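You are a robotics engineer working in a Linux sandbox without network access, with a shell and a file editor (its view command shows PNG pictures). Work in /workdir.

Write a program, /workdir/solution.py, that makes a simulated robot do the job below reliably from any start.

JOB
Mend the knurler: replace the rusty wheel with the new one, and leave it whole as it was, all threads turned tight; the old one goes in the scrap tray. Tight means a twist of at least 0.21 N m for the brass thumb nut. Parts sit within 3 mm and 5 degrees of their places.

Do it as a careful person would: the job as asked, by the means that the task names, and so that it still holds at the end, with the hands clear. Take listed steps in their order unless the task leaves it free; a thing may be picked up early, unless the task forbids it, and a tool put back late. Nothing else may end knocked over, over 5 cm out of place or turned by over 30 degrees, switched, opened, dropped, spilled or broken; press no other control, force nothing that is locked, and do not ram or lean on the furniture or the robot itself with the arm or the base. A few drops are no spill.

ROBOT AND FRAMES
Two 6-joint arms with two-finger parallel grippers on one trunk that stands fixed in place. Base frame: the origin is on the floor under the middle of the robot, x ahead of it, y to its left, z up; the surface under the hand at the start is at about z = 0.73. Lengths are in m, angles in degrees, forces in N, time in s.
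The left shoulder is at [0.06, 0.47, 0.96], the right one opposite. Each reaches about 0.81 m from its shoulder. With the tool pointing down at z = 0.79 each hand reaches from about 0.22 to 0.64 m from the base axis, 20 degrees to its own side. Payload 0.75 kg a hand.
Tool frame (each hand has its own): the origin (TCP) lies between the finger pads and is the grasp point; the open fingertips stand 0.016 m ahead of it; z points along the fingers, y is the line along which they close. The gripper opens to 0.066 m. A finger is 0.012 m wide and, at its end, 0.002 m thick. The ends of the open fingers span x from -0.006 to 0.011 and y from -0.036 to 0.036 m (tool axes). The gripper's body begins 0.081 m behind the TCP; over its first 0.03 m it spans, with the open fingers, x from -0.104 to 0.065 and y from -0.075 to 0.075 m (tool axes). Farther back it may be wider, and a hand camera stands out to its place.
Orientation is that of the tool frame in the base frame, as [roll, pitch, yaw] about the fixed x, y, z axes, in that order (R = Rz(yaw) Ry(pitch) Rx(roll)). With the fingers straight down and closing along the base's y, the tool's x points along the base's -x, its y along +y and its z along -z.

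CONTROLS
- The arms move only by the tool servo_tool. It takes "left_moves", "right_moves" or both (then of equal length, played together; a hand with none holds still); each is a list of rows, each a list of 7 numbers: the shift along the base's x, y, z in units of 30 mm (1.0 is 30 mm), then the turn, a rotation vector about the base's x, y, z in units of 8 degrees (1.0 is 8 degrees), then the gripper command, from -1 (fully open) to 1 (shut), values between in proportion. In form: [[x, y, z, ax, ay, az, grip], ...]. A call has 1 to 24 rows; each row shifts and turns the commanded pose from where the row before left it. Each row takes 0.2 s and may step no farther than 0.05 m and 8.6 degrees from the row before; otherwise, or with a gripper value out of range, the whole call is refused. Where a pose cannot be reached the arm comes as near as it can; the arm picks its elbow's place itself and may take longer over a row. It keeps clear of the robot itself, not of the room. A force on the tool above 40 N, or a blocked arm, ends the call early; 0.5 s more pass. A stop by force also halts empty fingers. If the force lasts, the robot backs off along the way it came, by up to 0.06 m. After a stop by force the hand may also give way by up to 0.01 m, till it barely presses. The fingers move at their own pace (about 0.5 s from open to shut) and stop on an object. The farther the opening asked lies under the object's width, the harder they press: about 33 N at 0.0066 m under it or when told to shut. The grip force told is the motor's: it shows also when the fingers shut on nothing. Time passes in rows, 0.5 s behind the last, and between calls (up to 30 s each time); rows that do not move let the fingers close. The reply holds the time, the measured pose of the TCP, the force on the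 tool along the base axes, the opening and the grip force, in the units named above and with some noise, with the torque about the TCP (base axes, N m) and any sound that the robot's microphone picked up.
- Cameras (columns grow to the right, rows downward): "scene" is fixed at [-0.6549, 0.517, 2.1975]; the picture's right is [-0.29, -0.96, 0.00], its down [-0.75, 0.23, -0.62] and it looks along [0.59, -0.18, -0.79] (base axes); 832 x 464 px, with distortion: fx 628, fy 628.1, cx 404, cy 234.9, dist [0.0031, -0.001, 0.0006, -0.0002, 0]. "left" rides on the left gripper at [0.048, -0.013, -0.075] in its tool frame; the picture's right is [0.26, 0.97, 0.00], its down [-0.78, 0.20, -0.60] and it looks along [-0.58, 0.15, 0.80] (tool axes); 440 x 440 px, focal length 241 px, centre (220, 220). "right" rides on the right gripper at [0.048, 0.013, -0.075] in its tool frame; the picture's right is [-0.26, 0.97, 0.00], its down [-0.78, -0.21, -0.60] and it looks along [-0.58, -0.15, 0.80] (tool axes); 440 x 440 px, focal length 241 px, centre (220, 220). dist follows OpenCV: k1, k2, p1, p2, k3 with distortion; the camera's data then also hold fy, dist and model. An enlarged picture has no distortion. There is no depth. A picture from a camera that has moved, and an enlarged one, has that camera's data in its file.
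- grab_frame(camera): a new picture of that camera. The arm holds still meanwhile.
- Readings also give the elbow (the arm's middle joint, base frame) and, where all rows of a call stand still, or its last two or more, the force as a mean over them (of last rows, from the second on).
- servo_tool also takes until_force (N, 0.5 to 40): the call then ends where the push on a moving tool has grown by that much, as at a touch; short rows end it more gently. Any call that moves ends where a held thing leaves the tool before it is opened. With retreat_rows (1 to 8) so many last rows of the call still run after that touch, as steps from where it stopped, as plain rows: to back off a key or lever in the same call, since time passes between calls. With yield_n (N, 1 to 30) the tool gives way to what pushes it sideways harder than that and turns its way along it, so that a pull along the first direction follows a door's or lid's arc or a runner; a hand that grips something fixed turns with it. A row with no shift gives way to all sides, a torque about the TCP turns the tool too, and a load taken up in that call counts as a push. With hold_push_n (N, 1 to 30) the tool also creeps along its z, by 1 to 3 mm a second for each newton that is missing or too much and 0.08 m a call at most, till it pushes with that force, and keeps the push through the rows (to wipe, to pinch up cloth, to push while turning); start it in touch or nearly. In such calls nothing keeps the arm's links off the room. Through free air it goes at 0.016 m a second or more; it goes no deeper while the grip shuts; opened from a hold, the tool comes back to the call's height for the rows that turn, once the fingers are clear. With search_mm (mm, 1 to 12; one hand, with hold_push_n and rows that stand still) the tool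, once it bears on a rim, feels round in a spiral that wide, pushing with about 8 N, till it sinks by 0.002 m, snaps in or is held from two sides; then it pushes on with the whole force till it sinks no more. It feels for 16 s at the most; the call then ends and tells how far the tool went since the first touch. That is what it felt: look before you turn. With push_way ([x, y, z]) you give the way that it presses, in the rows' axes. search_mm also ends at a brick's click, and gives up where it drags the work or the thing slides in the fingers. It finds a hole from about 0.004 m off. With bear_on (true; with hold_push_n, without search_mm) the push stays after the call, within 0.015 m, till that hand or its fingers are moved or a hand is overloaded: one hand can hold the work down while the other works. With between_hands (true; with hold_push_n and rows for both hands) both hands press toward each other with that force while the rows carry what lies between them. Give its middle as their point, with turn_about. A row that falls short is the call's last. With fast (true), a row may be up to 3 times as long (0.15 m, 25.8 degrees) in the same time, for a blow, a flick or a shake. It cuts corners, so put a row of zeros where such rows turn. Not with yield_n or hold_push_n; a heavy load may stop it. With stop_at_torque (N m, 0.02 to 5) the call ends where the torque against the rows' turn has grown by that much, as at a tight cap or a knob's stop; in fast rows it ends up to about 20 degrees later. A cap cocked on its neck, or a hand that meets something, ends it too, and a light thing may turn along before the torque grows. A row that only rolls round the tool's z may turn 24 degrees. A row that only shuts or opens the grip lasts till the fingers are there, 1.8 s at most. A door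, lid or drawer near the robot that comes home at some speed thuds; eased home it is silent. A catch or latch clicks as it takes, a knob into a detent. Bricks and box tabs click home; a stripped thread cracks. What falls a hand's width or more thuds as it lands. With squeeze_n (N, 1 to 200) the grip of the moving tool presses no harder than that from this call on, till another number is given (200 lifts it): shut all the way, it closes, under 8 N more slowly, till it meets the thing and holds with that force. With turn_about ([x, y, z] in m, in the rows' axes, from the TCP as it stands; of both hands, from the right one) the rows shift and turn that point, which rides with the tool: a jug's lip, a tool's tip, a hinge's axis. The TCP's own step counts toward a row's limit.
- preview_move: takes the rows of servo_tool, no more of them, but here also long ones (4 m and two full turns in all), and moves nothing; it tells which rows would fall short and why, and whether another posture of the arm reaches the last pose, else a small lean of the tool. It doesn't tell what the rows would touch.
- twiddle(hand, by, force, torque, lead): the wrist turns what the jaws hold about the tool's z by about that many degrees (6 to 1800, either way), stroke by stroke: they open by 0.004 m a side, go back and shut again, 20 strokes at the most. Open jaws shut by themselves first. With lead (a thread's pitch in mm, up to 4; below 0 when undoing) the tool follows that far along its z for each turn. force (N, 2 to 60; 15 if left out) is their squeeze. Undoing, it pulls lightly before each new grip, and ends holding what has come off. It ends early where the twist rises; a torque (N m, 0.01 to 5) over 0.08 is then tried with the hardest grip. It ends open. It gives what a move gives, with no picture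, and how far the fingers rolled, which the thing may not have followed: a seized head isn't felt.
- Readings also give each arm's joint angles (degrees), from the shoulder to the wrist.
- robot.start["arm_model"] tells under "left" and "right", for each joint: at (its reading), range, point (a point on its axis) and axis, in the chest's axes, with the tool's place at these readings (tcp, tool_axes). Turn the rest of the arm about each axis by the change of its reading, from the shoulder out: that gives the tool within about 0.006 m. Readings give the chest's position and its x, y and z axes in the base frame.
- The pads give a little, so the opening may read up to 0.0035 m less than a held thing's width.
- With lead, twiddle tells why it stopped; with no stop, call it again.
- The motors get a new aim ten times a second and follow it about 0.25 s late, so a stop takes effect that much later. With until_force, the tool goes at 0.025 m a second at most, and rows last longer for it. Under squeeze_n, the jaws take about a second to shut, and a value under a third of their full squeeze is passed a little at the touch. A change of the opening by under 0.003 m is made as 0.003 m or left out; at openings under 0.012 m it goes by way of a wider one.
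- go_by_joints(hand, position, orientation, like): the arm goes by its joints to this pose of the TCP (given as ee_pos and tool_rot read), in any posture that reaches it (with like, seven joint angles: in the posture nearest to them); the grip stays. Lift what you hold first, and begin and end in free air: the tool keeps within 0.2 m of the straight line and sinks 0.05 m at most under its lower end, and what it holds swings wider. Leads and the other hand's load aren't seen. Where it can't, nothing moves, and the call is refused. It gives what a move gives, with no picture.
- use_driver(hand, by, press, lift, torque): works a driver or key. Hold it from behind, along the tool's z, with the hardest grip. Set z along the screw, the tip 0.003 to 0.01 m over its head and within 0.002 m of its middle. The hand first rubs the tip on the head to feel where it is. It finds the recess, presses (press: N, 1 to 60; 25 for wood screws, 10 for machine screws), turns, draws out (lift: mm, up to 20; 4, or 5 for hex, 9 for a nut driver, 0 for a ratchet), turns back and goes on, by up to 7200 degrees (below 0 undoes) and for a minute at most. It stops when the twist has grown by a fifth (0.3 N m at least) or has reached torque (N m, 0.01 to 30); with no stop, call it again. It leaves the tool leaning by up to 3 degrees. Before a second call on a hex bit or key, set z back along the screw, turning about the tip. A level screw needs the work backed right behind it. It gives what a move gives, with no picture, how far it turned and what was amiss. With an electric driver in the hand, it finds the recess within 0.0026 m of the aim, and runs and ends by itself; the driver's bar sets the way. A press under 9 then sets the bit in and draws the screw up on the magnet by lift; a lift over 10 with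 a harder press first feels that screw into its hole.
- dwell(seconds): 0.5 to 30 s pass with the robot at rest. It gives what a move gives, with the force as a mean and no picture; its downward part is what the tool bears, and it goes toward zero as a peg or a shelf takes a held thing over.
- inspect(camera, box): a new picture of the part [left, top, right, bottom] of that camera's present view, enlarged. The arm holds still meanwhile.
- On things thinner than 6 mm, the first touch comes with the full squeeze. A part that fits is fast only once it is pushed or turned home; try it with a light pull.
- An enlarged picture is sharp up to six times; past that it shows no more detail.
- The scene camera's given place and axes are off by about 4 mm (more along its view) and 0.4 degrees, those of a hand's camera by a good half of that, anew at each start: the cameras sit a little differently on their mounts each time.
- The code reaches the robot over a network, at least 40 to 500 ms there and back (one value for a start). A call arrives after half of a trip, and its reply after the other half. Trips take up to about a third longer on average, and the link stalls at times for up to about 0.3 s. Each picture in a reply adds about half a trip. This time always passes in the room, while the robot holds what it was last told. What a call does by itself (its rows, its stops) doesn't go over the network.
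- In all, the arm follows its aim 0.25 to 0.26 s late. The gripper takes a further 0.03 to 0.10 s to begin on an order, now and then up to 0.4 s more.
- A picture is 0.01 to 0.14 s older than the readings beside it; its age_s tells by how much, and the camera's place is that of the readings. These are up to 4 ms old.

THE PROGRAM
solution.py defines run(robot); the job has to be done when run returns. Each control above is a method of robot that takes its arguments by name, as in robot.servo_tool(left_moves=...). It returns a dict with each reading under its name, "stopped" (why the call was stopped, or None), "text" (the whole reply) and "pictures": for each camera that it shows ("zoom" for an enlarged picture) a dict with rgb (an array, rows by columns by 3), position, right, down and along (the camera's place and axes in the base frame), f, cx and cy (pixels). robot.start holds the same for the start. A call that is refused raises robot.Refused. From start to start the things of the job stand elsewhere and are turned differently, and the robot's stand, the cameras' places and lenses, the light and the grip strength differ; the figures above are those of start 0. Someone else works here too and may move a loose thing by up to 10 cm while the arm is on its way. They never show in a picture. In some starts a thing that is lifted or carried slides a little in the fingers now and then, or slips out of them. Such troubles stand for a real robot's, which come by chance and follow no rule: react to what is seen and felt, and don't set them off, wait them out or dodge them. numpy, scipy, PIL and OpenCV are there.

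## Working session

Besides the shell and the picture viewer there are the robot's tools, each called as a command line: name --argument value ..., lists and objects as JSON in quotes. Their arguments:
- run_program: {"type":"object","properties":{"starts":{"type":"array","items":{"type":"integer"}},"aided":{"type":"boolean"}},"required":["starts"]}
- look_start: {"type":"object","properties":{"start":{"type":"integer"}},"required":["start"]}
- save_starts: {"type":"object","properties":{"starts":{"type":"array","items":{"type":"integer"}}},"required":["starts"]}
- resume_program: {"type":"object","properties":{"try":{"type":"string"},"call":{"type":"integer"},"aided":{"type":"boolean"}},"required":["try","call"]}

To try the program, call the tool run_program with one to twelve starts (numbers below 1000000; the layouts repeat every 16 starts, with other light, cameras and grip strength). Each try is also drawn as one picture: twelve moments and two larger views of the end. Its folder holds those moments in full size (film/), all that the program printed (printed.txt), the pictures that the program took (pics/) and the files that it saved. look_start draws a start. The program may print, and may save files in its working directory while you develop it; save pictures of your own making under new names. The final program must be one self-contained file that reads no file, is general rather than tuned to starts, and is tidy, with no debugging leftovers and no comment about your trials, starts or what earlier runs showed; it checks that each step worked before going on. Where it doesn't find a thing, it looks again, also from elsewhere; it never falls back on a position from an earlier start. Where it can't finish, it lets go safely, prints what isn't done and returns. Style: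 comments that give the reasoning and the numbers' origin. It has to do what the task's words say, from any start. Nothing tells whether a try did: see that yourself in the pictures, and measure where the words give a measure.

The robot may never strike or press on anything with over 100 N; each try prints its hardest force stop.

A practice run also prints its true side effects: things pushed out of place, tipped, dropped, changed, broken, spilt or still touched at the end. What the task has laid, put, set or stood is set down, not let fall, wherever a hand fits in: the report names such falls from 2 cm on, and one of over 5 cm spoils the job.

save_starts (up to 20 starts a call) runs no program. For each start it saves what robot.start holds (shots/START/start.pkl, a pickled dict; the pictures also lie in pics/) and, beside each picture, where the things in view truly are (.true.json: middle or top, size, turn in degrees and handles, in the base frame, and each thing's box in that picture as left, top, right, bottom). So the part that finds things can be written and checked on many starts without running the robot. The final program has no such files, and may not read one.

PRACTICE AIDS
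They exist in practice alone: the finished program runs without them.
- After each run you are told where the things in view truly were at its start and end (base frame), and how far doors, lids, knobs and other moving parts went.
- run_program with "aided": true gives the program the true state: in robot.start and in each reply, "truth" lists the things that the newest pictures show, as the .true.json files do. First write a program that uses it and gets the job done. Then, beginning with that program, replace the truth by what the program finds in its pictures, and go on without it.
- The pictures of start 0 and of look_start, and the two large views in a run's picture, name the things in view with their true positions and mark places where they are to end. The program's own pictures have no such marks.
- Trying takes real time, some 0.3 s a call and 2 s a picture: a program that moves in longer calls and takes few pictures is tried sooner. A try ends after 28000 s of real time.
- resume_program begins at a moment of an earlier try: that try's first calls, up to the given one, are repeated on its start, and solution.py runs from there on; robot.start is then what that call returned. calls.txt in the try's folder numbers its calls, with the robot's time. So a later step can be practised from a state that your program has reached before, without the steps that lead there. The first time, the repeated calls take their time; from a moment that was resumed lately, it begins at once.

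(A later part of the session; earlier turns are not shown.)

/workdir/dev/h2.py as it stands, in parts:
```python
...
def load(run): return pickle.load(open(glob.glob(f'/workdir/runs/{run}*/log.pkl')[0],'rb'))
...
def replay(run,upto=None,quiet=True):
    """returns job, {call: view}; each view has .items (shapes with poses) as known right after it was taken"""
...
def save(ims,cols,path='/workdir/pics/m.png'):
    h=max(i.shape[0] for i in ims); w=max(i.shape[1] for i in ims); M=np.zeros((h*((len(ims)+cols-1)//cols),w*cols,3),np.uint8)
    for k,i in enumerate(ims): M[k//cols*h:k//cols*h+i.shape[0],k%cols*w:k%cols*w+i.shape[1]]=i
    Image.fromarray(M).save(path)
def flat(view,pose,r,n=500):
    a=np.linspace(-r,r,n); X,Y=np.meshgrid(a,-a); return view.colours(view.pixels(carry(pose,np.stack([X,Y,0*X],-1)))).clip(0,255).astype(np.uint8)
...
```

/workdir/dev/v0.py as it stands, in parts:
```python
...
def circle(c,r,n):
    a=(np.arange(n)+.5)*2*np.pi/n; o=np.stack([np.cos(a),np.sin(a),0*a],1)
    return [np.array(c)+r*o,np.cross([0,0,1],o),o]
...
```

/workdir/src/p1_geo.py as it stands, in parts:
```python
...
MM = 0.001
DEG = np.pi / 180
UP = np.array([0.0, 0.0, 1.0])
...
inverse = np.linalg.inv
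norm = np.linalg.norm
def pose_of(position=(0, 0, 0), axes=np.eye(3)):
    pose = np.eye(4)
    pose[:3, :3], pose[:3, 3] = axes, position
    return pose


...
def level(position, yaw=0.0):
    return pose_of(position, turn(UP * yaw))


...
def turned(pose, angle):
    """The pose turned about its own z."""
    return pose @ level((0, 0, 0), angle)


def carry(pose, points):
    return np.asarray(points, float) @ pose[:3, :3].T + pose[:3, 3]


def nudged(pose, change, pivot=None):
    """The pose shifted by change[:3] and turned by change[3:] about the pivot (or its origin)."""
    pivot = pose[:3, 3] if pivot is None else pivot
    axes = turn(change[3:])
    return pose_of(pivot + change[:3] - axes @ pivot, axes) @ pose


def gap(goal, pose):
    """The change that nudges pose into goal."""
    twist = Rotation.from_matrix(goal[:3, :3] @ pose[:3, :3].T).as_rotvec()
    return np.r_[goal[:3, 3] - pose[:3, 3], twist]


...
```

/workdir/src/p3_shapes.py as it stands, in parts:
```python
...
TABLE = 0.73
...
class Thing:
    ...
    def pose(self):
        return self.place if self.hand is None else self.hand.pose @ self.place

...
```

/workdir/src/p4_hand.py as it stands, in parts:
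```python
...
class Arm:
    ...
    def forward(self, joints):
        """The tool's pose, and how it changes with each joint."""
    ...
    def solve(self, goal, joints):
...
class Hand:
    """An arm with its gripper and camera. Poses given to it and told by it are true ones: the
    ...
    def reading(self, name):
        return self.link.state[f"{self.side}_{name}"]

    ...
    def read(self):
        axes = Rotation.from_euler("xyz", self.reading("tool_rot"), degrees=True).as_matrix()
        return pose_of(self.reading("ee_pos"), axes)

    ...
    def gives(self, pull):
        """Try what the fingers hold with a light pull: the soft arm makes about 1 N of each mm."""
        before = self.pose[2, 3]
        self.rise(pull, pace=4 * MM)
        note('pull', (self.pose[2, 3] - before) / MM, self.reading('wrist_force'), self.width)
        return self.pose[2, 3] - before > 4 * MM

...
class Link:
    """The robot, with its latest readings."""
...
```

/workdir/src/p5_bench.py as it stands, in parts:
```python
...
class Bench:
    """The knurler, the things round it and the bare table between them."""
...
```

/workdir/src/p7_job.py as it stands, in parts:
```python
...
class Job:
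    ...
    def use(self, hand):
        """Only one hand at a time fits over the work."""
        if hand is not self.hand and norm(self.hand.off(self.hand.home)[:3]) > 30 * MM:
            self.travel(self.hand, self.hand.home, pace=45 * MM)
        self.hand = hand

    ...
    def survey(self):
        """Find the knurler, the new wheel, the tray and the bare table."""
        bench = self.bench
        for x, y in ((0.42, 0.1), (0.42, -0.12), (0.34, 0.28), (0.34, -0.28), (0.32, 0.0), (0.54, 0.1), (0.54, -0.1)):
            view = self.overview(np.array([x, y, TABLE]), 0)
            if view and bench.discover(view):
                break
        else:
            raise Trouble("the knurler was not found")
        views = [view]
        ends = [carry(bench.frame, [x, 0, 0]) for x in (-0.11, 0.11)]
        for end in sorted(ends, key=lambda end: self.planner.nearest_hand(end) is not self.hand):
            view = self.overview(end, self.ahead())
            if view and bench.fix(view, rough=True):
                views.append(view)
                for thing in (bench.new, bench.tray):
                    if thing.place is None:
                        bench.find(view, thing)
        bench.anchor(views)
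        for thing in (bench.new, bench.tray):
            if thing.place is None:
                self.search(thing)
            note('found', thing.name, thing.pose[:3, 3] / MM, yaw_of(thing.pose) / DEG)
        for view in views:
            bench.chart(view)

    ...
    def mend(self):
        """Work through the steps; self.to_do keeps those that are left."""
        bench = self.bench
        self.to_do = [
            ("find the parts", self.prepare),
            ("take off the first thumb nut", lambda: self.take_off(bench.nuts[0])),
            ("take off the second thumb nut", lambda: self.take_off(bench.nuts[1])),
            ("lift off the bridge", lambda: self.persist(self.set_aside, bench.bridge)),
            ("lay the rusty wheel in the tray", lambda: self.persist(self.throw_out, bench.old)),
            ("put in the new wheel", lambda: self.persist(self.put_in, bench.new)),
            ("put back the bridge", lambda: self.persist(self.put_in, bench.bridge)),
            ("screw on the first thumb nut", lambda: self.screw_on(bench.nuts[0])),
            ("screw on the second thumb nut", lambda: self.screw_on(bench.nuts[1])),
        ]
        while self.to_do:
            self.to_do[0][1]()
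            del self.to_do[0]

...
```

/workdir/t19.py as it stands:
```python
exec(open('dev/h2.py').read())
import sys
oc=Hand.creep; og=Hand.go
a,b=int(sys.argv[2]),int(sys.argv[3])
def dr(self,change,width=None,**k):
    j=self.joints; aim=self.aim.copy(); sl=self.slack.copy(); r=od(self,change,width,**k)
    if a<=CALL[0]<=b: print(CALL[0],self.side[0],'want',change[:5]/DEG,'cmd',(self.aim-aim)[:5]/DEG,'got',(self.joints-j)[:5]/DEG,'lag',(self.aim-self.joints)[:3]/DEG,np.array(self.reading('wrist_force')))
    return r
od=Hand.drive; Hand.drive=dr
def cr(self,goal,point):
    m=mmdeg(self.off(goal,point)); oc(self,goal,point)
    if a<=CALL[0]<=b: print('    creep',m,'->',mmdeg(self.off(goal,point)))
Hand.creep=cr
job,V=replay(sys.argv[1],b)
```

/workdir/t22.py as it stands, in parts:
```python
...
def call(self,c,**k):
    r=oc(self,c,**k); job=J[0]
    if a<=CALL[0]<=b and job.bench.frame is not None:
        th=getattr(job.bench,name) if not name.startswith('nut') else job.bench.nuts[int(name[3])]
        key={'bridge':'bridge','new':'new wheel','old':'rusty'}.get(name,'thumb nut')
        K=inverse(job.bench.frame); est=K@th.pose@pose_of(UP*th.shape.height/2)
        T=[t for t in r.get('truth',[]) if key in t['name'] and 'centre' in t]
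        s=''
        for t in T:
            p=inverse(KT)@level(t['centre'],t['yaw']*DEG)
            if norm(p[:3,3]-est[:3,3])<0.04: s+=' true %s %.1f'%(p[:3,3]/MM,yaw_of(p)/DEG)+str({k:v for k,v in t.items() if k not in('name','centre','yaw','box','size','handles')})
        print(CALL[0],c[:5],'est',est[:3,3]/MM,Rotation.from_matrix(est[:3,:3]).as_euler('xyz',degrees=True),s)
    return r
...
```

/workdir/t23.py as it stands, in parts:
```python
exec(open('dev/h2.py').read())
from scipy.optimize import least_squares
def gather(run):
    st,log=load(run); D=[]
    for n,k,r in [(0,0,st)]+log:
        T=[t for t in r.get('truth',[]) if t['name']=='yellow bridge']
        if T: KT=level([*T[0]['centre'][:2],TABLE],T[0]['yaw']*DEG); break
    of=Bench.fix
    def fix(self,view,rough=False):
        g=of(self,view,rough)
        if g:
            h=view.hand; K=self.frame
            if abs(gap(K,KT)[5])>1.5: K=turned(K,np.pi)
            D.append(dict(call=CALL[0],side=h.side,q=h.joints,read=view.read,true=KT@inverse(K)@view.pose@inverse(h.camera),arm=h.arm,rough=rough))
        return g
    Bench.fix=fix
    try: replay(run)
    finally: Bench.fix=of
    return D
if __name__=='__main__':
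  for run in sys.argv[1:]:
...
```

View /workdir/pics/m.png

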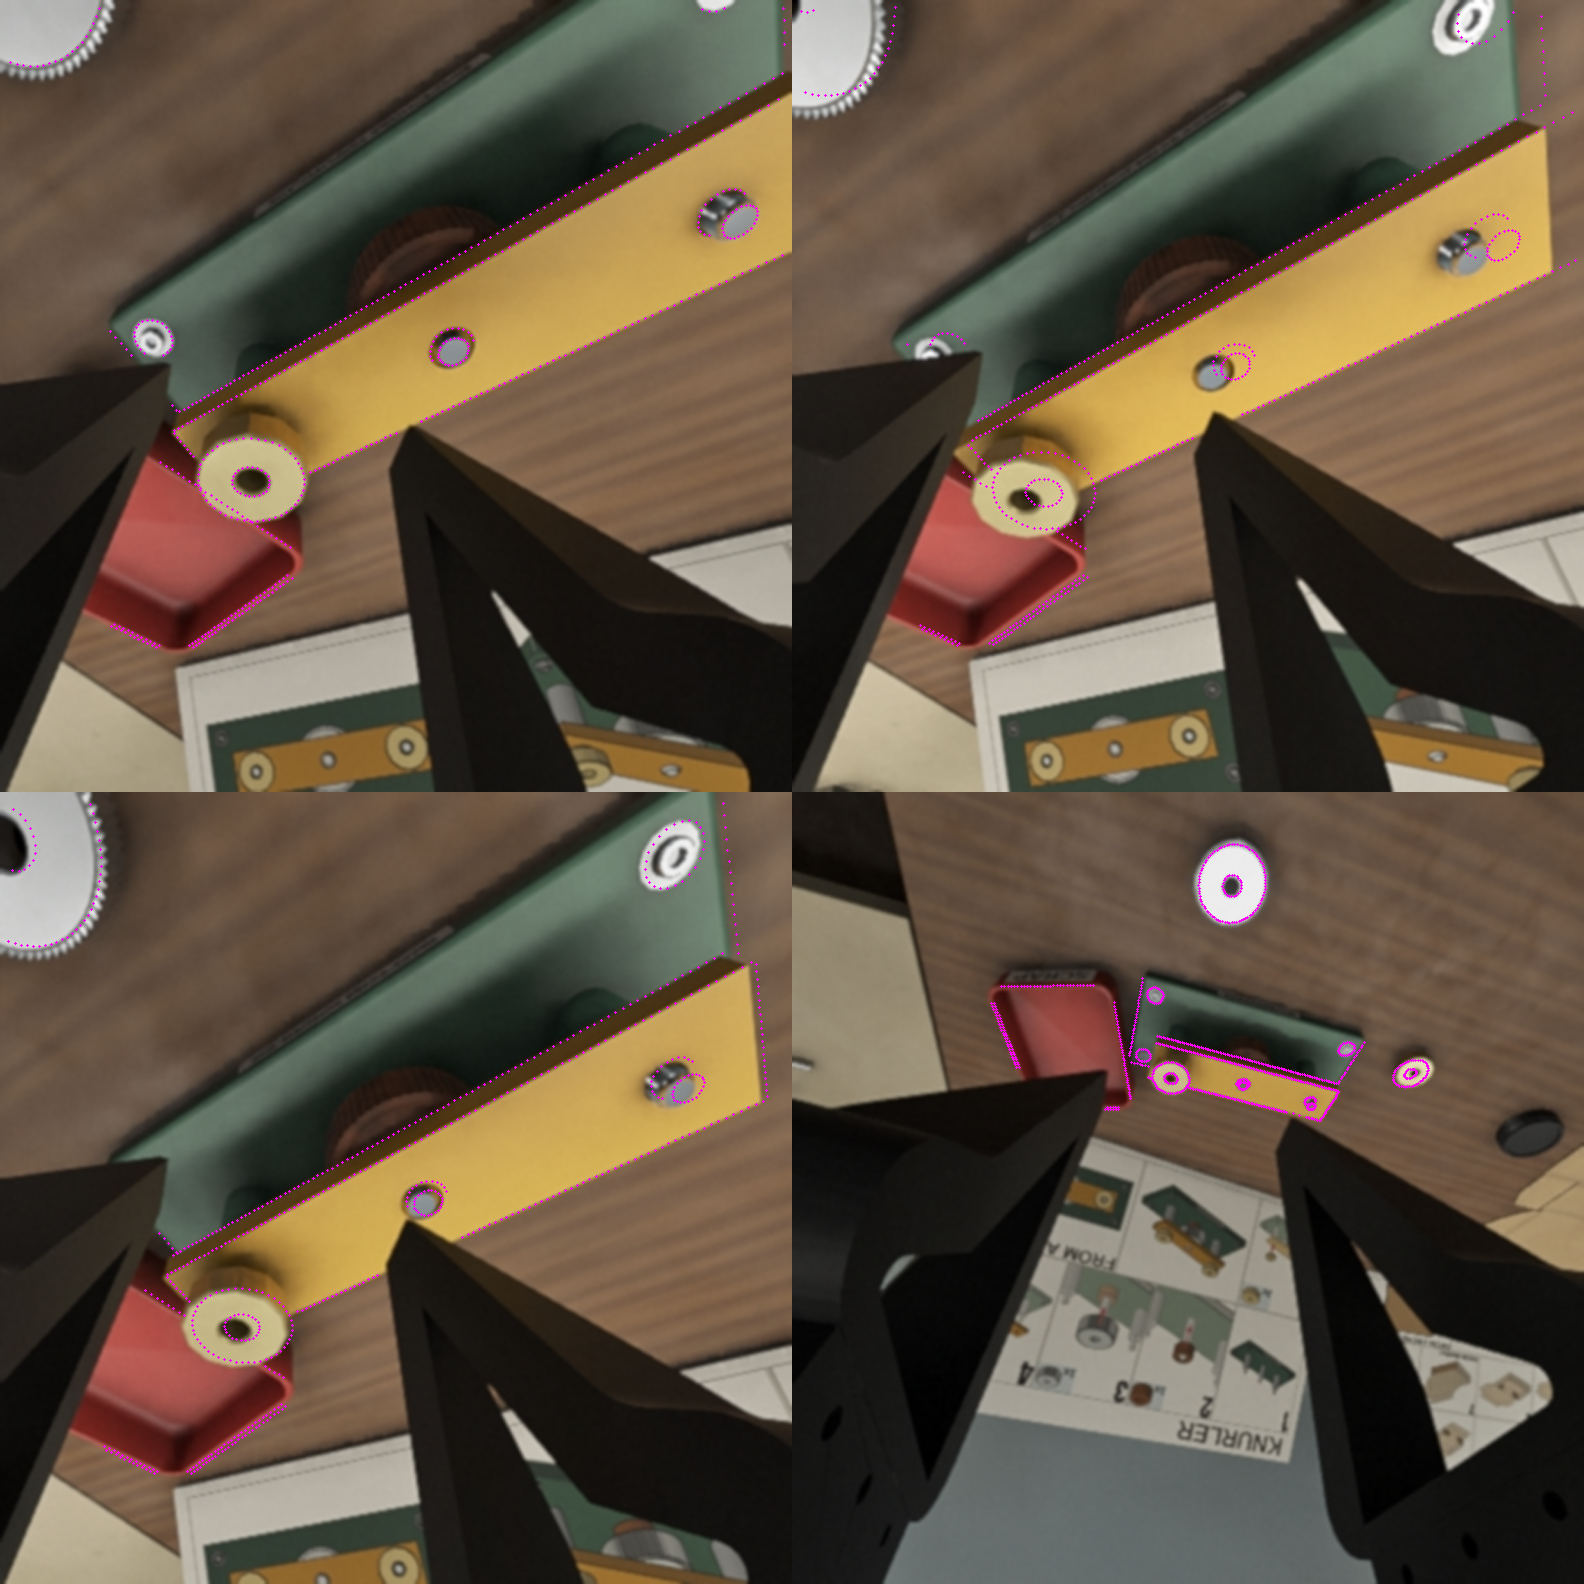

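```bash
cd /workdir && python3 t19.py 016_start26 22 79 | grep -v creep | cut -c1-175
```

```text
22 l want [ 0.   -0.77 -0.55 -0.02  1.32] cmd [ 0.   -2.17 -0.55 -0.08  1.38] got [ 0.01 -0.36 -1.09 -0.14  1.46] lag [ 0.17 -1.74 -1.19] [ 1.5 -1.2 -2.5]
23 l want [ -4.46   7.01 -13.12  -0.11   5.39] cmd [ -4.85   8.41 -13.12  -0.17   5.39] got [ -4.76   6.93 -12.78  -0.02   5.26] lag [ 0.08 -0.26 -1.53] [-7.1  5.   0.2]
24 l want [ 0.3   2.91  1.73 -0.03 -4.76] cmd [ 0.7   2.91  2.53 -0.03 -4.82] got [ 0.8   3.27  0.92 -0.26 -4.17] lag [-0.03 -0.62  0.09] [1.4 0.  1.3]
25 l want [0. 0. 0. 0. 0.] cmd [0. 0. 0. 0. 0.] got [-0.01  0.08  0.53 -0.07 -0.14] lag [-0.02 -0.7  -0.44] [-2.8  1.7  1. ]Traceback (most recent call last):
  File "/workdir/t19.py", line 14, in <module>
    job,V=replay(sys.argv[1],b)
          ~~~~~~^^^^^^^^^^^^^^^
  File "<string>", line 31, in replay
  File "<string>", line 1542, in mend
  File "<string>", line 1532, in <lambda>
  File "<string>", line 1511, in take_off
  File "<string>", line 1493, in persist
  File "<string>", line 1428, in unscrew
  File "<string>", line 1416, in grip_nut
  File "<string>", line 742, in settle
TypeError: cr() takes 3 positional arguments but 4 were given
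```

```bash
cd /workdir && cat > t19.py <<'E'
exec(open('dev/h2.py').read())
a,b=int(sys.argv[2]),int(sys.argv[3])
def dr(self,change,width=None,**k):
    j=self.joints; aim=self.aim.copy(); r=od(self,change,width,**k)
    if a<=CALL[0]<=b:
        J=self.arm.forward(self.joints)[1]; tau=J.T@np.r_[self.reading('wrist_force'),self.reading('torque')]
        print(CALL[0],self.side[0],'want',change[:3]/DEG,'cmd',(self.aim-aim)[:3]/DEG,'got',(self.joints-j)[:3]/DEG,'lag',(self.aim-self.joints)[:5]/DEG,'tau',tau[:5],'roll %.0f'%(change[5]/DEG))
    return r
od=Hand.drive; Hand.drive=dr
job,V=replay(sys.argv[1],b)
E
python3 t19.py 016_start26 22 79 | sed 's/  */ /g; s/\[ /[/g'| cut -c1-175
```

```text
22 l want [0. -0.77 -0.55] cmd [0. -2.17 -0.55] got [0.01 -0.36 -1.09] lag [0.17 -1.74 -1.19 -0.01 0.31] tau [-0.11 0.93 -0.03 0.01 -0.49] roll 0
23 l want [-4.46 7.01 -13.12] cmd [-4.85 8.41 -13.12] got [-4.76 6.93 -12.78] lag [0.08 -0.26 -1.53 -0.16 0.43] tau [0.06 0.74 2.36 0.05 1.63] roll -3
24 l want [0.3 2.91 1.73] cmd [0.7 2.91 2.53] got [0.8 3.27 0.92] lag [-0.03 -0.62 0.09 0.07 -0.22] tau [-0.47 -0.79 -0.64 -0.07 -0.16] roll -0
25 l want [0. 0. 0.] cmd [0. 0. 0.] got [-0.01 0.08 0.53] lag [-0.02 -0.7 -0.44 0.14 -0.08] tau [0.11 -0.02 0.77 0.14 0.68] roll -163
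26 l want [-0.51 -0.24 0.51] cmd [-0.91 -1.56 0.51] got [-0.6 -0.24 0.53] lag [-0.33 -2.02 -0.47 0.19 0.27] tau [0.3 0.18 -1.91 -0.01 -1.65] roll 2
27 l want [0. 0. 0.] cmd [0. 0. 0.] got [-0.04 -0.13 0. ] lag [-0.3 -1.88 -0.47 0.12 -0.21] tau [0.57 1.58 1. 0.09 0.09] roll 1
28 l want [0. 0. 0.] cmd [0. 0. 0.] got [0.21 -0.01 0.05] lag [-0.51 -1.87 -0.52 -0.09 -0.09] tau [0.59 -1.11 -1.37 0.22 -0.65] roll 0
29 l want [0. 0. 0.] cmd [0. 0. 0.] got [-0.27 -0.11 -0.04] lag [-0.24 -1.76 -0.47 -0.06 -0.14] tau [0.25 -1.38 -2.36 -0.07 -1.29] roll 320
30 l want [0. 0. 0.] cmd [0. 0. 0.] got [-0.12 -0.08 0.18] lag [-0.11 -1.68 -0.65 0.1 -0.13] tau [-0.06 0.95 0.77 0. 0.17] roll -322
31 l want [0. 0. 0.] cmd [0. 0. 0.] got [-0.02 0.01 -0.09] lag [-0.09 -1.69 -0.56 0.06 -0.51] tau [-0.3 1.58 1.5 -0.21 0.56] roll 1
32 l want [0. 0. 0.] cmd [0. 0. 0.] got [0.16 -0.01 0.04] lag [-0.25 -1.68 -0.6 -0.17 -0.17] tau [0.4 0.15 -0.24 0.14 -0.29] roll 0
33 l want [0. 0. 0.] cmd [0. 0. 0.] got [-0.11 -0.09 -0.18] lag [-0.14 -1.59 -0.42 -0. -0.35] tau [0.61 0.63 0.85 -0.1 0.34] roll 320
34 l want [0. 0. 0.] cmd [0. 0. 0.] got [-0.06 -0.01 -0.05] lag [-0.08 -1.58 -0.37 0.07 -0.15] tau [-0.25 -0.44 -1.08 0.03 -0.7 ] roll -320
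35 l want [0. 0.2 0.1] cmd [0. 1.15 0.1 ] got [0.02 0.21 -0.04] lag [-0.1 -0.63 -0.22 0.09 -0.18] tau [-0.08 -0.38 0.48 -0.09 0.53] roll 0
36 l want [0. 0. 0.] cmd [0. 0. 0.] got [0.08 0.02 0. ] lag [-0.18 -0.65 -0.23 -0.12 -0.08] tau [0.41 -2.72 -2.07 0.21 -0.48] roll 0
37 l want [0. 0. 0.] cmd [0. 0. 0.] got [-0.01 0.07 -0.17] lag [-0.17 -0.72 -0.05 0.12 -0.29] tau [0.09 -1.54 -0.22 -0.26 0.47] roll 320
38 l want [0. 0. 0.] cmd [0. 0. 0.] got [-0.08 0.15 0.22] lag [-0.09 -0.87 -0.28 0.1 0.08] tau [0.05 -0.18 -0.09 0.05 -0.02] roll -321
39 l want [-0. -0.26 -0.12] cmd [0. -1.41 -0.69] got [-0.05 0.01 -0.39] lag [-0.04 -2.29 -0.58 -0. -0.23] tau [0.16 1.48 0.7 -0.07 -0.12] roll 1
40 l want [0. 0. 0.] cmd [0. 0. 0.] got [0.2 0.02 -0.12] lag [-0.24 -2.31 -0.46 -0.11 -0.28] tau [-0.15 0.34 -0.36 -0.05 -0.47] roll 0
41 l want [0. 0. 0.] cmd [0. 0. 0.] got [-0.16 -0.17 0.04] lag [-0.09 -2.15 -0.5 0.08 -0.24] tau [0.28 -0.17 -0.1 -0.24 -0.14] roll 320
42 l want [0. 0. 0.] cmd [0. 0. 0.] got [-0.05 -0.33 0.01] lag [-0.03 -1.81 -0.51 0.06 -0.03] tau [-0.3 0.33 -1.69 0.04 -1.59] roll -321
43 l want [0. 0.21 0.11] cmd [0. 1.61 0.84] got [0.05 0.11 0.69] lag [-0.09 -0.31 -0.36 0.23 0.23] tau [-0.09 -1.41 -1.11 -0.05 -0.28] roll 1
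44 l want [0. 0. 0.] cmd [0. 0. 0.] got [-0. 0.12 0.07] lag [-0.08 -0.43 -0.43 -0.07 0.08] tau [-0.01 -1. -0.73 -0.08 -0.14] roll 1
45 l want [-0. -0.28 -0.13] cmd [0. -1.56 -0.86] got [-0.04 -0.08 -0.02] lag [-0.04 -1.91 -1.27 -0.02 0.23] tau [-0.32 1.78 0.77 -0.12 -0.21] roll 0
46 l want [-0. -0.21 -0.1 ] cmd [0. -0.21 0. ] got [-0.02 -0.03 -0.27] lag [-0.03 -2.08 -1. 0.2 -0. ] tau [-0.2 1.58 0.79 -0.21 -0.12] roll 0
47 l want [0. 0. 0.] cmd [0. 0. 0.] got [0.24 0.02 -0.18] lag [-0.27 -2.1 -0.82 -0. -0.07] tau [1.02 2.06 1.33 0.28 0.18] roll 0
48 l want [0. 0. 0.] cmd [0. 0. 0.] got [-0.2 -0.09 -0.15] lag [-0.07 -2.01 -0.67 -0. -0.24] tau [0.37 -0.72 -1.51 -0.2 -1.03] roll 320
49 l want [0. 0. 0.] cmd [0. 0. 0.] got [-0.03 -0.21 -0.05] lag [-0.04 -1.8 -0.62 0.07 0.02] tau [0.24 -0.16 -1.83 0.24 -1.42] roll -322
50 l want [0. 0.21 0.11] cmd [0. 1.31 0.53] got [0.03 -0.08 0.4 ] lag [-0.07 -0.41 -0.48 -0.08 0.39] tau [-0.22 -0.76 -0.78 -0.08 -0.28] roll 0
51 l want [0. 0. 0.] cmd [0. 0. 0.] got [0.09 0.04 -0.04] lag [-0.16 -0.45 -0.45 -0.08 0.39] tau [0.33 -1.14 -0.09 0.22 0.43] roll 0
52 l want [0. 0. 0.] cmd [0. 0. 0.] got [-0.13 0.09 -0.34] lag [-0.03 -0.54 -0.1 0.06 -0.06] tau [0.07 -2.5 -1.08 0.03 0.23] roll 320
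53 l want [0. 0. 0.] cmd [0. 0. 0.] got [-0. 0.15 0.23] lag [-0.02 -0.69 -0.33 0.04 -0.14] tau [0.47 -0.67 -0.37 0.18 0.06] roll -161
54 l want [0. 0. 0.] cmd [0. 0. 0.] got [0.04 0.05 -0.02] lag [-0.07 -0.73 -0.32 -0.14 -0.14] tau [0.3 -0.82 0.52 0.08 0.76] roll 0
55 l want [-0. -0.99 -0.58] cmd [0. -2.06 -0.59] got [-0.03 -0.56 -0.43] lag [-0.04 -2.24 -0.47 -0.04 -0.02] tau [0.27 1.07 -0.81 0.14 -1.21] roll 0
56 l want [-0. -2.06 -1.64] cmd [0. -2.06 -1.64] got [0. -2.23 -1.09] lag [-0.04 -2.06 -1.02 -0.1 0.13] tau [-0.05 1.71 0.64 -0.05 -0.3 ] roll 0
57 l want [-7.31 -12.77 22.87] cmd [-7.54 -12.77 23.67] got [-7.37 -12.85 22.52] lag [-0.21 -1.98 0.14 0.16 -0.26] tau [-0.19 0.25 -1.89 -0.02 -1.43] roll 2
60 l want [0.09 8.9 4.94] cmd [0.49 10.3 4.94] got [0.11 8.91 4.92] lag [0.18 -0.59 0.16 0.06 -0.4 ] tau [-0.07 -0.45 -0.23 0.03 0.05] roll -1
61 l want [-0.01 1.64 -0.03] cmd [0. 1.64 0. ] got [0.02 1.36 -0.05] lag [0.16 -0.31 0.21 0.02 -1.07] tau [-0.35 -2.9 0.01 -0.02 1.1 ] roll -1
62 l want [0. 0. 0.] cmd [0. 0. 0.] got [-0.01 0.19 0.22] lag [0.17 -0.51 -0.01 0.03 0.03] tau [-0.39 -2.07 -1.15 -0.1 -0.06] roll 0
63 l want [-0. -11.62 -2.63] cmd [0. -12.83 -3.21] got [-0.06 -11.15 -2.97] lag [0.23 -2.19 -0.25 0.01 -0.31] tau [0.02 1.36 0.62 -0.04 -0.19] roll 1
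64 l want [16.46 18.65 -34.49] cmd [16.46 20.05 -34.49] got [16.45 18.61 -34.47] lag [0.24 -0.75 -0.27 -0.18 -0.66] tau [0.44 1.35 2.84 0.12 2.02] roll 2
66 l want [-0.02 12.83 -24.57] cmd [0. 12.83 -24.57] got [0.04 12.85 -24.73] lag [0.2 -0.78 -0.12 -0.12 -0.38] tau [0.52 1.18 2.51 0.07 2.54] roll -0
67 l want [-0.05 1.23 4.61] cmd [-0.42 1.23 5.41] got [0.02 1.2 4.51] lag [-0.24 -0.74 0.78 0.04 -0.87] tau [0.41 -1.12 -0.6 0.16 -0.02] roll -0
68 l want [0. 0. 0.] cmd [0. 0. 0.] got [-0.08 0.46 -0.07] lag [-0.16 -1.2 0.86 0.02 -0.83] tau [0.78 -0.81 -0.35 0.25 0.09] roll -63
69 l want [0. 0. 0.] cmd [0. 0. 0.] got [-0. 0.02 0.06] lag [-0.16 -1.22 0.8 0.14 -0.74] tau [0.06 -1.26 -1.28 0.01 -0.76] roll 2
70 l want [0. 0. 0.] cmd [0. 0. 0.] got [-0.09 0.23 -0.43] lag [-0.07 -1.45 1.23 0.16 -0.71] tau [0.01 -1.57 -0.89 0.05 -0.08] roll 0
71 l want [0. 0. 0.] cmd [0. 0. 0.] got [0.25 -0. 0.21] lag [-0.32 -1.45 1.01 0.02 -0.65] tau [0.7 -2.83 -2.68 -0.09 -1.43] roll 120
72 l want [0. 0. 0.] cmd [0. 0. 0.] got [-0.12 0.03 0.28] lag [-0.19 -1.48 0.74 0.13 -0.8 ] tau [0.13 0.99 1.67 0.05 1.41] roll -121
73 l want [-0. -0.26 -0.35] cmd [0. -1.39 -1.15] got [-0.03 -0.6 0.24] lag [-0.16 -2.26 -0.65 0.09 -0.13] tau [-0.29 1.09 -0.43 -0.18 -1.18] roll 2
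74 l want [0. 0. 0.] cmd [0. 0. 0.] got [-0.01 0.16 -0.4 ] lag [-0.15 -2.41 -0.25 0.08 -0.22] tau [0.63 2.52 2.12 0.27 1.09] roll 0
75 l want [0. 0. 0.] cmd [0. 0. 0.] got [0.07 0.08 -0.44] lag [-0.22 -2.49 0.19 0.27 -0.69] tau [0.24 0.13 0.02 -0.17 0.07] roll 120
76 l want [0. 0. 0.] cmd [0. 0. 0.] got [-0.09 -0.25 -0.3 ] lag [-0.13 -2.25 0.49 0.22 -0.48] tau [-0.45 -1.13 -2.34 -0.11 -2.17] roll -122
77 l want [0. 0.34 0.56] cmd [0. 1.49 1.36] got [0.02 0.2 1.19] lag [-0.14 -0.96 0.66 0.31 -0.31] tau [0.02 -0.82 -0.34 -0. 0.09] roll 2
78 l want [0. 0. 0.] cmd [0. 0. 0.] got [-0.21 0.23 -0.08] lag [0.06 -1.19 0.74 -0.32 -0.25] tau [-0.14 -2.25 -1.64 0.57 -0.52] roll 0
Trying again: the fingers missed a thumb nut
79 l want [0. 0. 0.] cmd [0. 0. 0.] got [-0. 0.18 -0.05] lag [0.07 -1.36 0.79 -0.14 -0.76] tau [-0.08 1.13 2.2 0. 1.97] roll 0
replay ended: End('end') 79
```

```bash
cd /workdir && cat > t24.py <<'E'
exec(open('dev/h2.py').read())
D=[]
def dr(self,change,width=None,**k):
    j=self.joints; aim=self.aim.copy(); r=od(self,change,width,**k)
    J=self.arm.forward(self.joints)[1]; F=np.r_[self.reading('wrist_force'),self.reading('torque')]
    D.append((CALL[0],self.joints,self.aim-self.joints,J.T@F,F,J,change,self.side)); return r
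od=Hand.drive; Hand.drive=dr
job,V=replay(sys.argv[1],int(sys.argv[2]))
D=[d for d in D if d[7]=='left']
q=np.array([d[1] for d in D]); lag=np.array([d[2] for d in D])/DEG; tau=np.array([d[3] for d in D]); J=np.array([d[5] for d in D])
for i in range(6):
    A=np.column_stack([tau[:,i],J[:,2,i],J[:,2,2],np.ones(len(D))])
    x=np.linalg.lstsq(A,lag[:,i],rcond=None)[0]; print(i,'deg/Nm, deg/m, deg/m(elbow), const',x,'res',np.std(A@x-lag[:,i]).round(2),'tau sd',tau[:,i].std().round(2))
import matplotlib; matplotlib.use('Agg'); import matplotlib.pyplot as plt
f,ax=plt.subplots(2,3,figsize=(14,8))
for i in range(6): ax.flat[i].scatter(tau[:,i],lag[:,i],c=[d[0] for d in D],s=8); ax.flat[i].set_title(f'joint {i}')
plt.savefig('pics/m.png')
E
python3 t24.py 016_start16 330 2>&1 | tail -8
```

```text
3 deg/Nm, deg/m, deg/m(elbow), const [ -0.38 -22.7   -0.77  -0.21] res 0.2 tau sd 0.13
4 deg/Nm, deg/m, deg/m(elbow), const [-0.31 19.1  -2.52 -0.76] res 0.33 tau sd 0.7
5 deg/Nm, deg/m, deg/m(elbow), const [   -3.87 -8828.89    -0.53    -0.47] res 0.36 tau sd 0.06
Traceback (most recent call last):
  File "/workdir/t24.py", line 14, in <module>
    import matplotlib; matplotlib.use('Agg'); import matplotlib.pyplot as plt
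    ^^^^^^^^^^^^^^^^^
ModuleNotFoundError: No module named 'matplotlib'
```

```bash
cd /workdir && cat >> dev/h2.py <<'E'
def scatter(panels,cols=3,W=480,H=360):
    ims=[]
    for title,x,y,*c in panels:
        x,y=np.array(x,float),np.array(y,float); im=np.full((H,W,3),255,np.uint8)
        fx=lambda v:int(45+(v-x.min())/(np.ptp(x)+1e-9)*(W-55)); fy=lambda v:int(H-25-(v-y.min())/(np.ptp(y)+1e-9)*(H-50))
        for v in np.linspace(x.min(),x.max(),6): cv2.line(im,(fx(v),20),(fx(v),H-20),(225,)*3); cv2.putText(im,'%.3g'%v,(fx(v)-18,H-6),0,0.4,(0,0,0))
        for v in np.linspace(y.min(),y.max(),6): cv2.line(im,(40,fy(v)),(W,fy(v)),(225,)*3); cv2.putText(im,'%.3g'%v,(0,fy(v)+4),0,0.4,(0,0,0))
        for k,(a,b) in enumerate(zip(x,y)): cv2.circle(im,(fx(a),fy(b)),2,[(0,0,220),(220,0,0),(0,160,0),(200,120,0)][int(c[0][k])%4] if c else (0,0,220),-1)
        cv2.putText(im,title,(60,14),0,0.5,(0,0,0)); ims.append(im)
    save(ims,cols)
E
sed -i '/matplotlib/,$d' t24.py; cat >> t24.py <<'E'
F=np.array([d[4] for d in D]); zl=np.einsum('ni,ni->n',J[:,2],lag*DEG)/MM; ch=np.array([d[6] for d in D]); dz=np.einsum('ni,ni->n',J[:,2],ch)
col=np.where(dz<-1e-4,0,np.where(dz>1e-4,1,2))
scatter([(f'joint {i} lag vs tau',tau[:,i],lag[:,i],col) for i in (0,1,2,4,5)]+[('z lag vs Fz',F[:,2],zl,col)])
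E
python3 t24.py 016_start16 330 2>&1 | tail -7
```

```text
replay ended: End('end') 330
0 deg/Nm, deg/m, deg/m(elbow), const [-0.35  0.   -1.66 -0.5 ] res 0.21 tau sd 0.24
1 deg/Nm, deg/m, deg/m(elbow), const [-0.28  0.23  1.32 -0.37] res 0.48 tau sd 1.92
2 deg/Nm, deg/m, deg/m(elbow), const [-0.29  1.48  1.48  0.21] res 0.3 tau sd 1.13
3 deg/Nm, deg/m, deg/m(elbow), const [ -0.38 -22.7   -0.77  -0.21] res 0.2 tau sd 0.13
4 deg/Nm, deg/m, deg/m(elbow), const [-0.31 19.1  -2.52 -0.76] res 0.33 tau sd 0.7
5 deg/Nm, deg/m, deg/m(elbow), const [   -3.87 -8828.89    -0.53    -0.47] res 0.36 tau sd 0.06
```

View /workdir/pics/m.png

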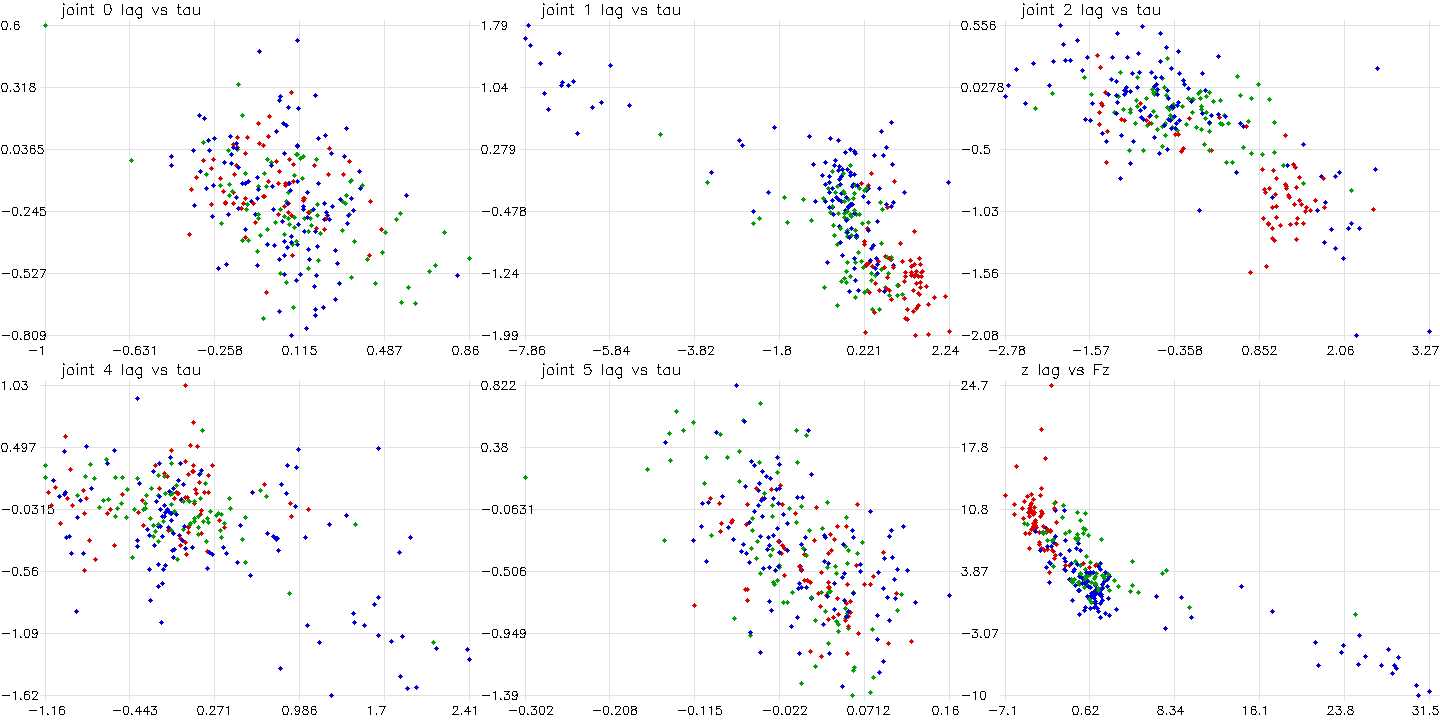

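```bash
cd /workdir && cat > t25.py <<'E'
exec(open('dev/h2.py').read())
def collect(run,upto=None):
    st,log=load(run); D=[]; J=[None]; last={}
    for n,k,r in [(0,0,st)]+log:
        T=[t for t in r.get('truth',[]) if t['name']=='yellow bridge']
        if T: KT=level([*T[0]['centre'][:2],TABLE],T[0]['yaw']*DEG); break
    oc,oi,ol=Link.call,Job.__init__,Hand.learn
    def learn(self,view):
        ol(self,view); last[self.side]=(self.joints,view.read,view.pose@inverse(self.camera),CALL[0])
    def call(self,c,**k):
        r=oc(self,c,**k); job=J[0]
        for th in job.bench.things:
            if th.hand is not None:
                key={'the bridge':'bridge','the new wheel':'new wheel','the rusty wheel':'rusty'}.get(th.name,'thumb nut')
                K=job.bench.frame; KK=KT if abs(gap(K,KT)[5])<1.5 else turned(KT,np.pi)
                est=th.pose@pose_of(UP*th.shape.height/2)
                for t in r.get('truth',[]):
                    if key in t['name'] and 'centre' in t:
                        p=carry(K@inverse(KK),t['centre'])
                        if norm(p-est[:3,3])<0.02: D.append(dict(call=CALL[0],name=key,true=p,point=(th.place@pose_of(UP*th.shape.height/2))[:3,3],read=th.hand.read,q=th.hand.joints,fix=last[th.hand.side],arm=th.hand.arm,K=K,F=th.hand.reading('wrist_force')))
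        return r
    def init(self,robot): oi(self,robot); J[0]=self
    Link.call,Job.__init__,Hand.learn=call,init,learn
    try: replay(run,upto)
    finally: Link.call,Job.__init__,Hand.learn=oc,oi,ol
    return D
def preds(d):
    q0,r0,t0,c=d['fix']; arm=d['arm']; e=gap(t0,r0)
    a=carry(nudged(d['read'],e),d['point'])
    dq=arm.solve(t0,q0)-q0; b=carry(arm.forward(d['q']+dq)[0],d['point'])
    return a,b
if __name__=='__main__':
  D=collect(sys.argv[1],int(sys.argv[2]))
  G={}
  for d in D:
    k=carry(inverse(d['K']),d['true'])/MM; a,b=preds(d); R=d['K'][:3,:3]
    if d['name']=='bridge' and d['call']>156 and d['F'][2]<12:
        grp=('aside' if norm(k[:2])>20 else 'centre')+(' high' if k[2]>95 else ' low')
        G.setdefault(grp,[]).append(np.r_[(d['true']-a)@R,(d['true']-b)@R]/MM)
  for g,v in G.items(): print(g,len(v),np.mean(v,0),np.std(v,0))
E
python3 t25.py 016_start16 470 | tail -4
```

```text
replay ended: End('end') 470
aside high 83 [-0.12  0.84 -0.31  0.6   0.38 -0.6 ] [0.96 1.04 1.05 0.9  0.75 1.33]
centre high 64 [ 1.04  2.12 -0.04  1.71  1.12 -0.99] [0.51 0.72 0.75 0.53 0.51 1.12]
centre low 140 [ 1.1   2.96 -0.33  1.88  1.55 -2.33] [0.45 0.75 0.75 0.5  0.65 1.16]
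```

```bash
cd /workdir && cat > t26.py <<'E'
# dump every fix / check / held call's inputs for offline tests
exec(open('dev/h2.py').read())
def dump(run):
    out=[]; of,oc,oh=Bench.fix,Bench.check,Bench.check_held; ocu=Bench.close_up; cur={}
    def state(b): return dict(frame=b.frame.copy(),things=[(type(t.shape).__name__,None if t.place is None else t.pose.copy(),t.seated,t.hand is not None) for t in b.things])
    def vd(v): return dict(rgb=v.rgb.astype(np.float16),focal=v.focal,centre=v.centre,size=v.size,pose=v.pose.copy(),covered=v.covered,read=v.read,camera=v.hand.camera.copy(),side=v.hand.side)
    def fix(self,view,rough=False):
        d=dict(kind='fix',call=CALL[0],rough=rough,view=vd(view),**state(self)); d['good']=of(self,view,rough); d['after']=view.pose.copy(); out.append(d); return d['good']
    def cu(self,*a): v=ocu(self,*a); cur['v']=vd(v); return v
    def check(self,hand,thing,guess,*a):
        d=dict(kind='check',which=self.things.index(thing),guess=guess,doubt=a,**state(self)); d['good']=oc(self,hand,thing,guess,*a); d.update(view=cur['v'],call=CALL[0],after=thing.place); out.append(d); return d['good']
    def held(self,thing):
        d=dict(kind='held',which=self.things.index(thing),guess=thing.place,**state(self)); oh(self,thing); d.update(view=cur['v'],call=CALL[0],after=thing.place); out.append(d)
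    Bench.fix,Bench.check,Bench.check_held,Bench.close_up=fix,check,held,cu
    try: replay(run)
    finally: Bench.fix,Bench.check,Bench.check_held,Bench.close_up=of,oc,oh,ocu
    st,log=load(run)
    for d in out: d['truth']=log[d['call']-1][2].get('truth'); d['run']=run
    for n,k,r in [(0,0,st)]+log:
        T=[t for t in r.get('truth',[]) if t['name']=='yellow bridge']
        if T:
            for d in out: d['KT']=level([*T[0]['centre'][:2],TABLE],T[0]['yaw']*DEG)
            break
    pickle.dump(out,open(f'/workdir/dev/cases_{run}.pkl','wb')); print(run,len(out))
for run in sys.argv[1:]: dump(run)
E
python3 t26.py 016_start16 016_start26 | grep -v Trying; cp -r src old/src_016; mv src src_new; cp -r old/src_015 src; python3 t26.py 015_start9; rm -r src; mv src_new src; df -h /workdir | tail -1; du -sh runs dev
```

```text
replay ended: Trouble('too much went wrong with the bridge') 511
016_start16 91
replay ended: Trouble('too much went wrong with a thumb nut') 185
016_start26 56
015_start9 49
/dev/vda        252G  2.3G   79G   3% /
470M	runs
254M	dev
```

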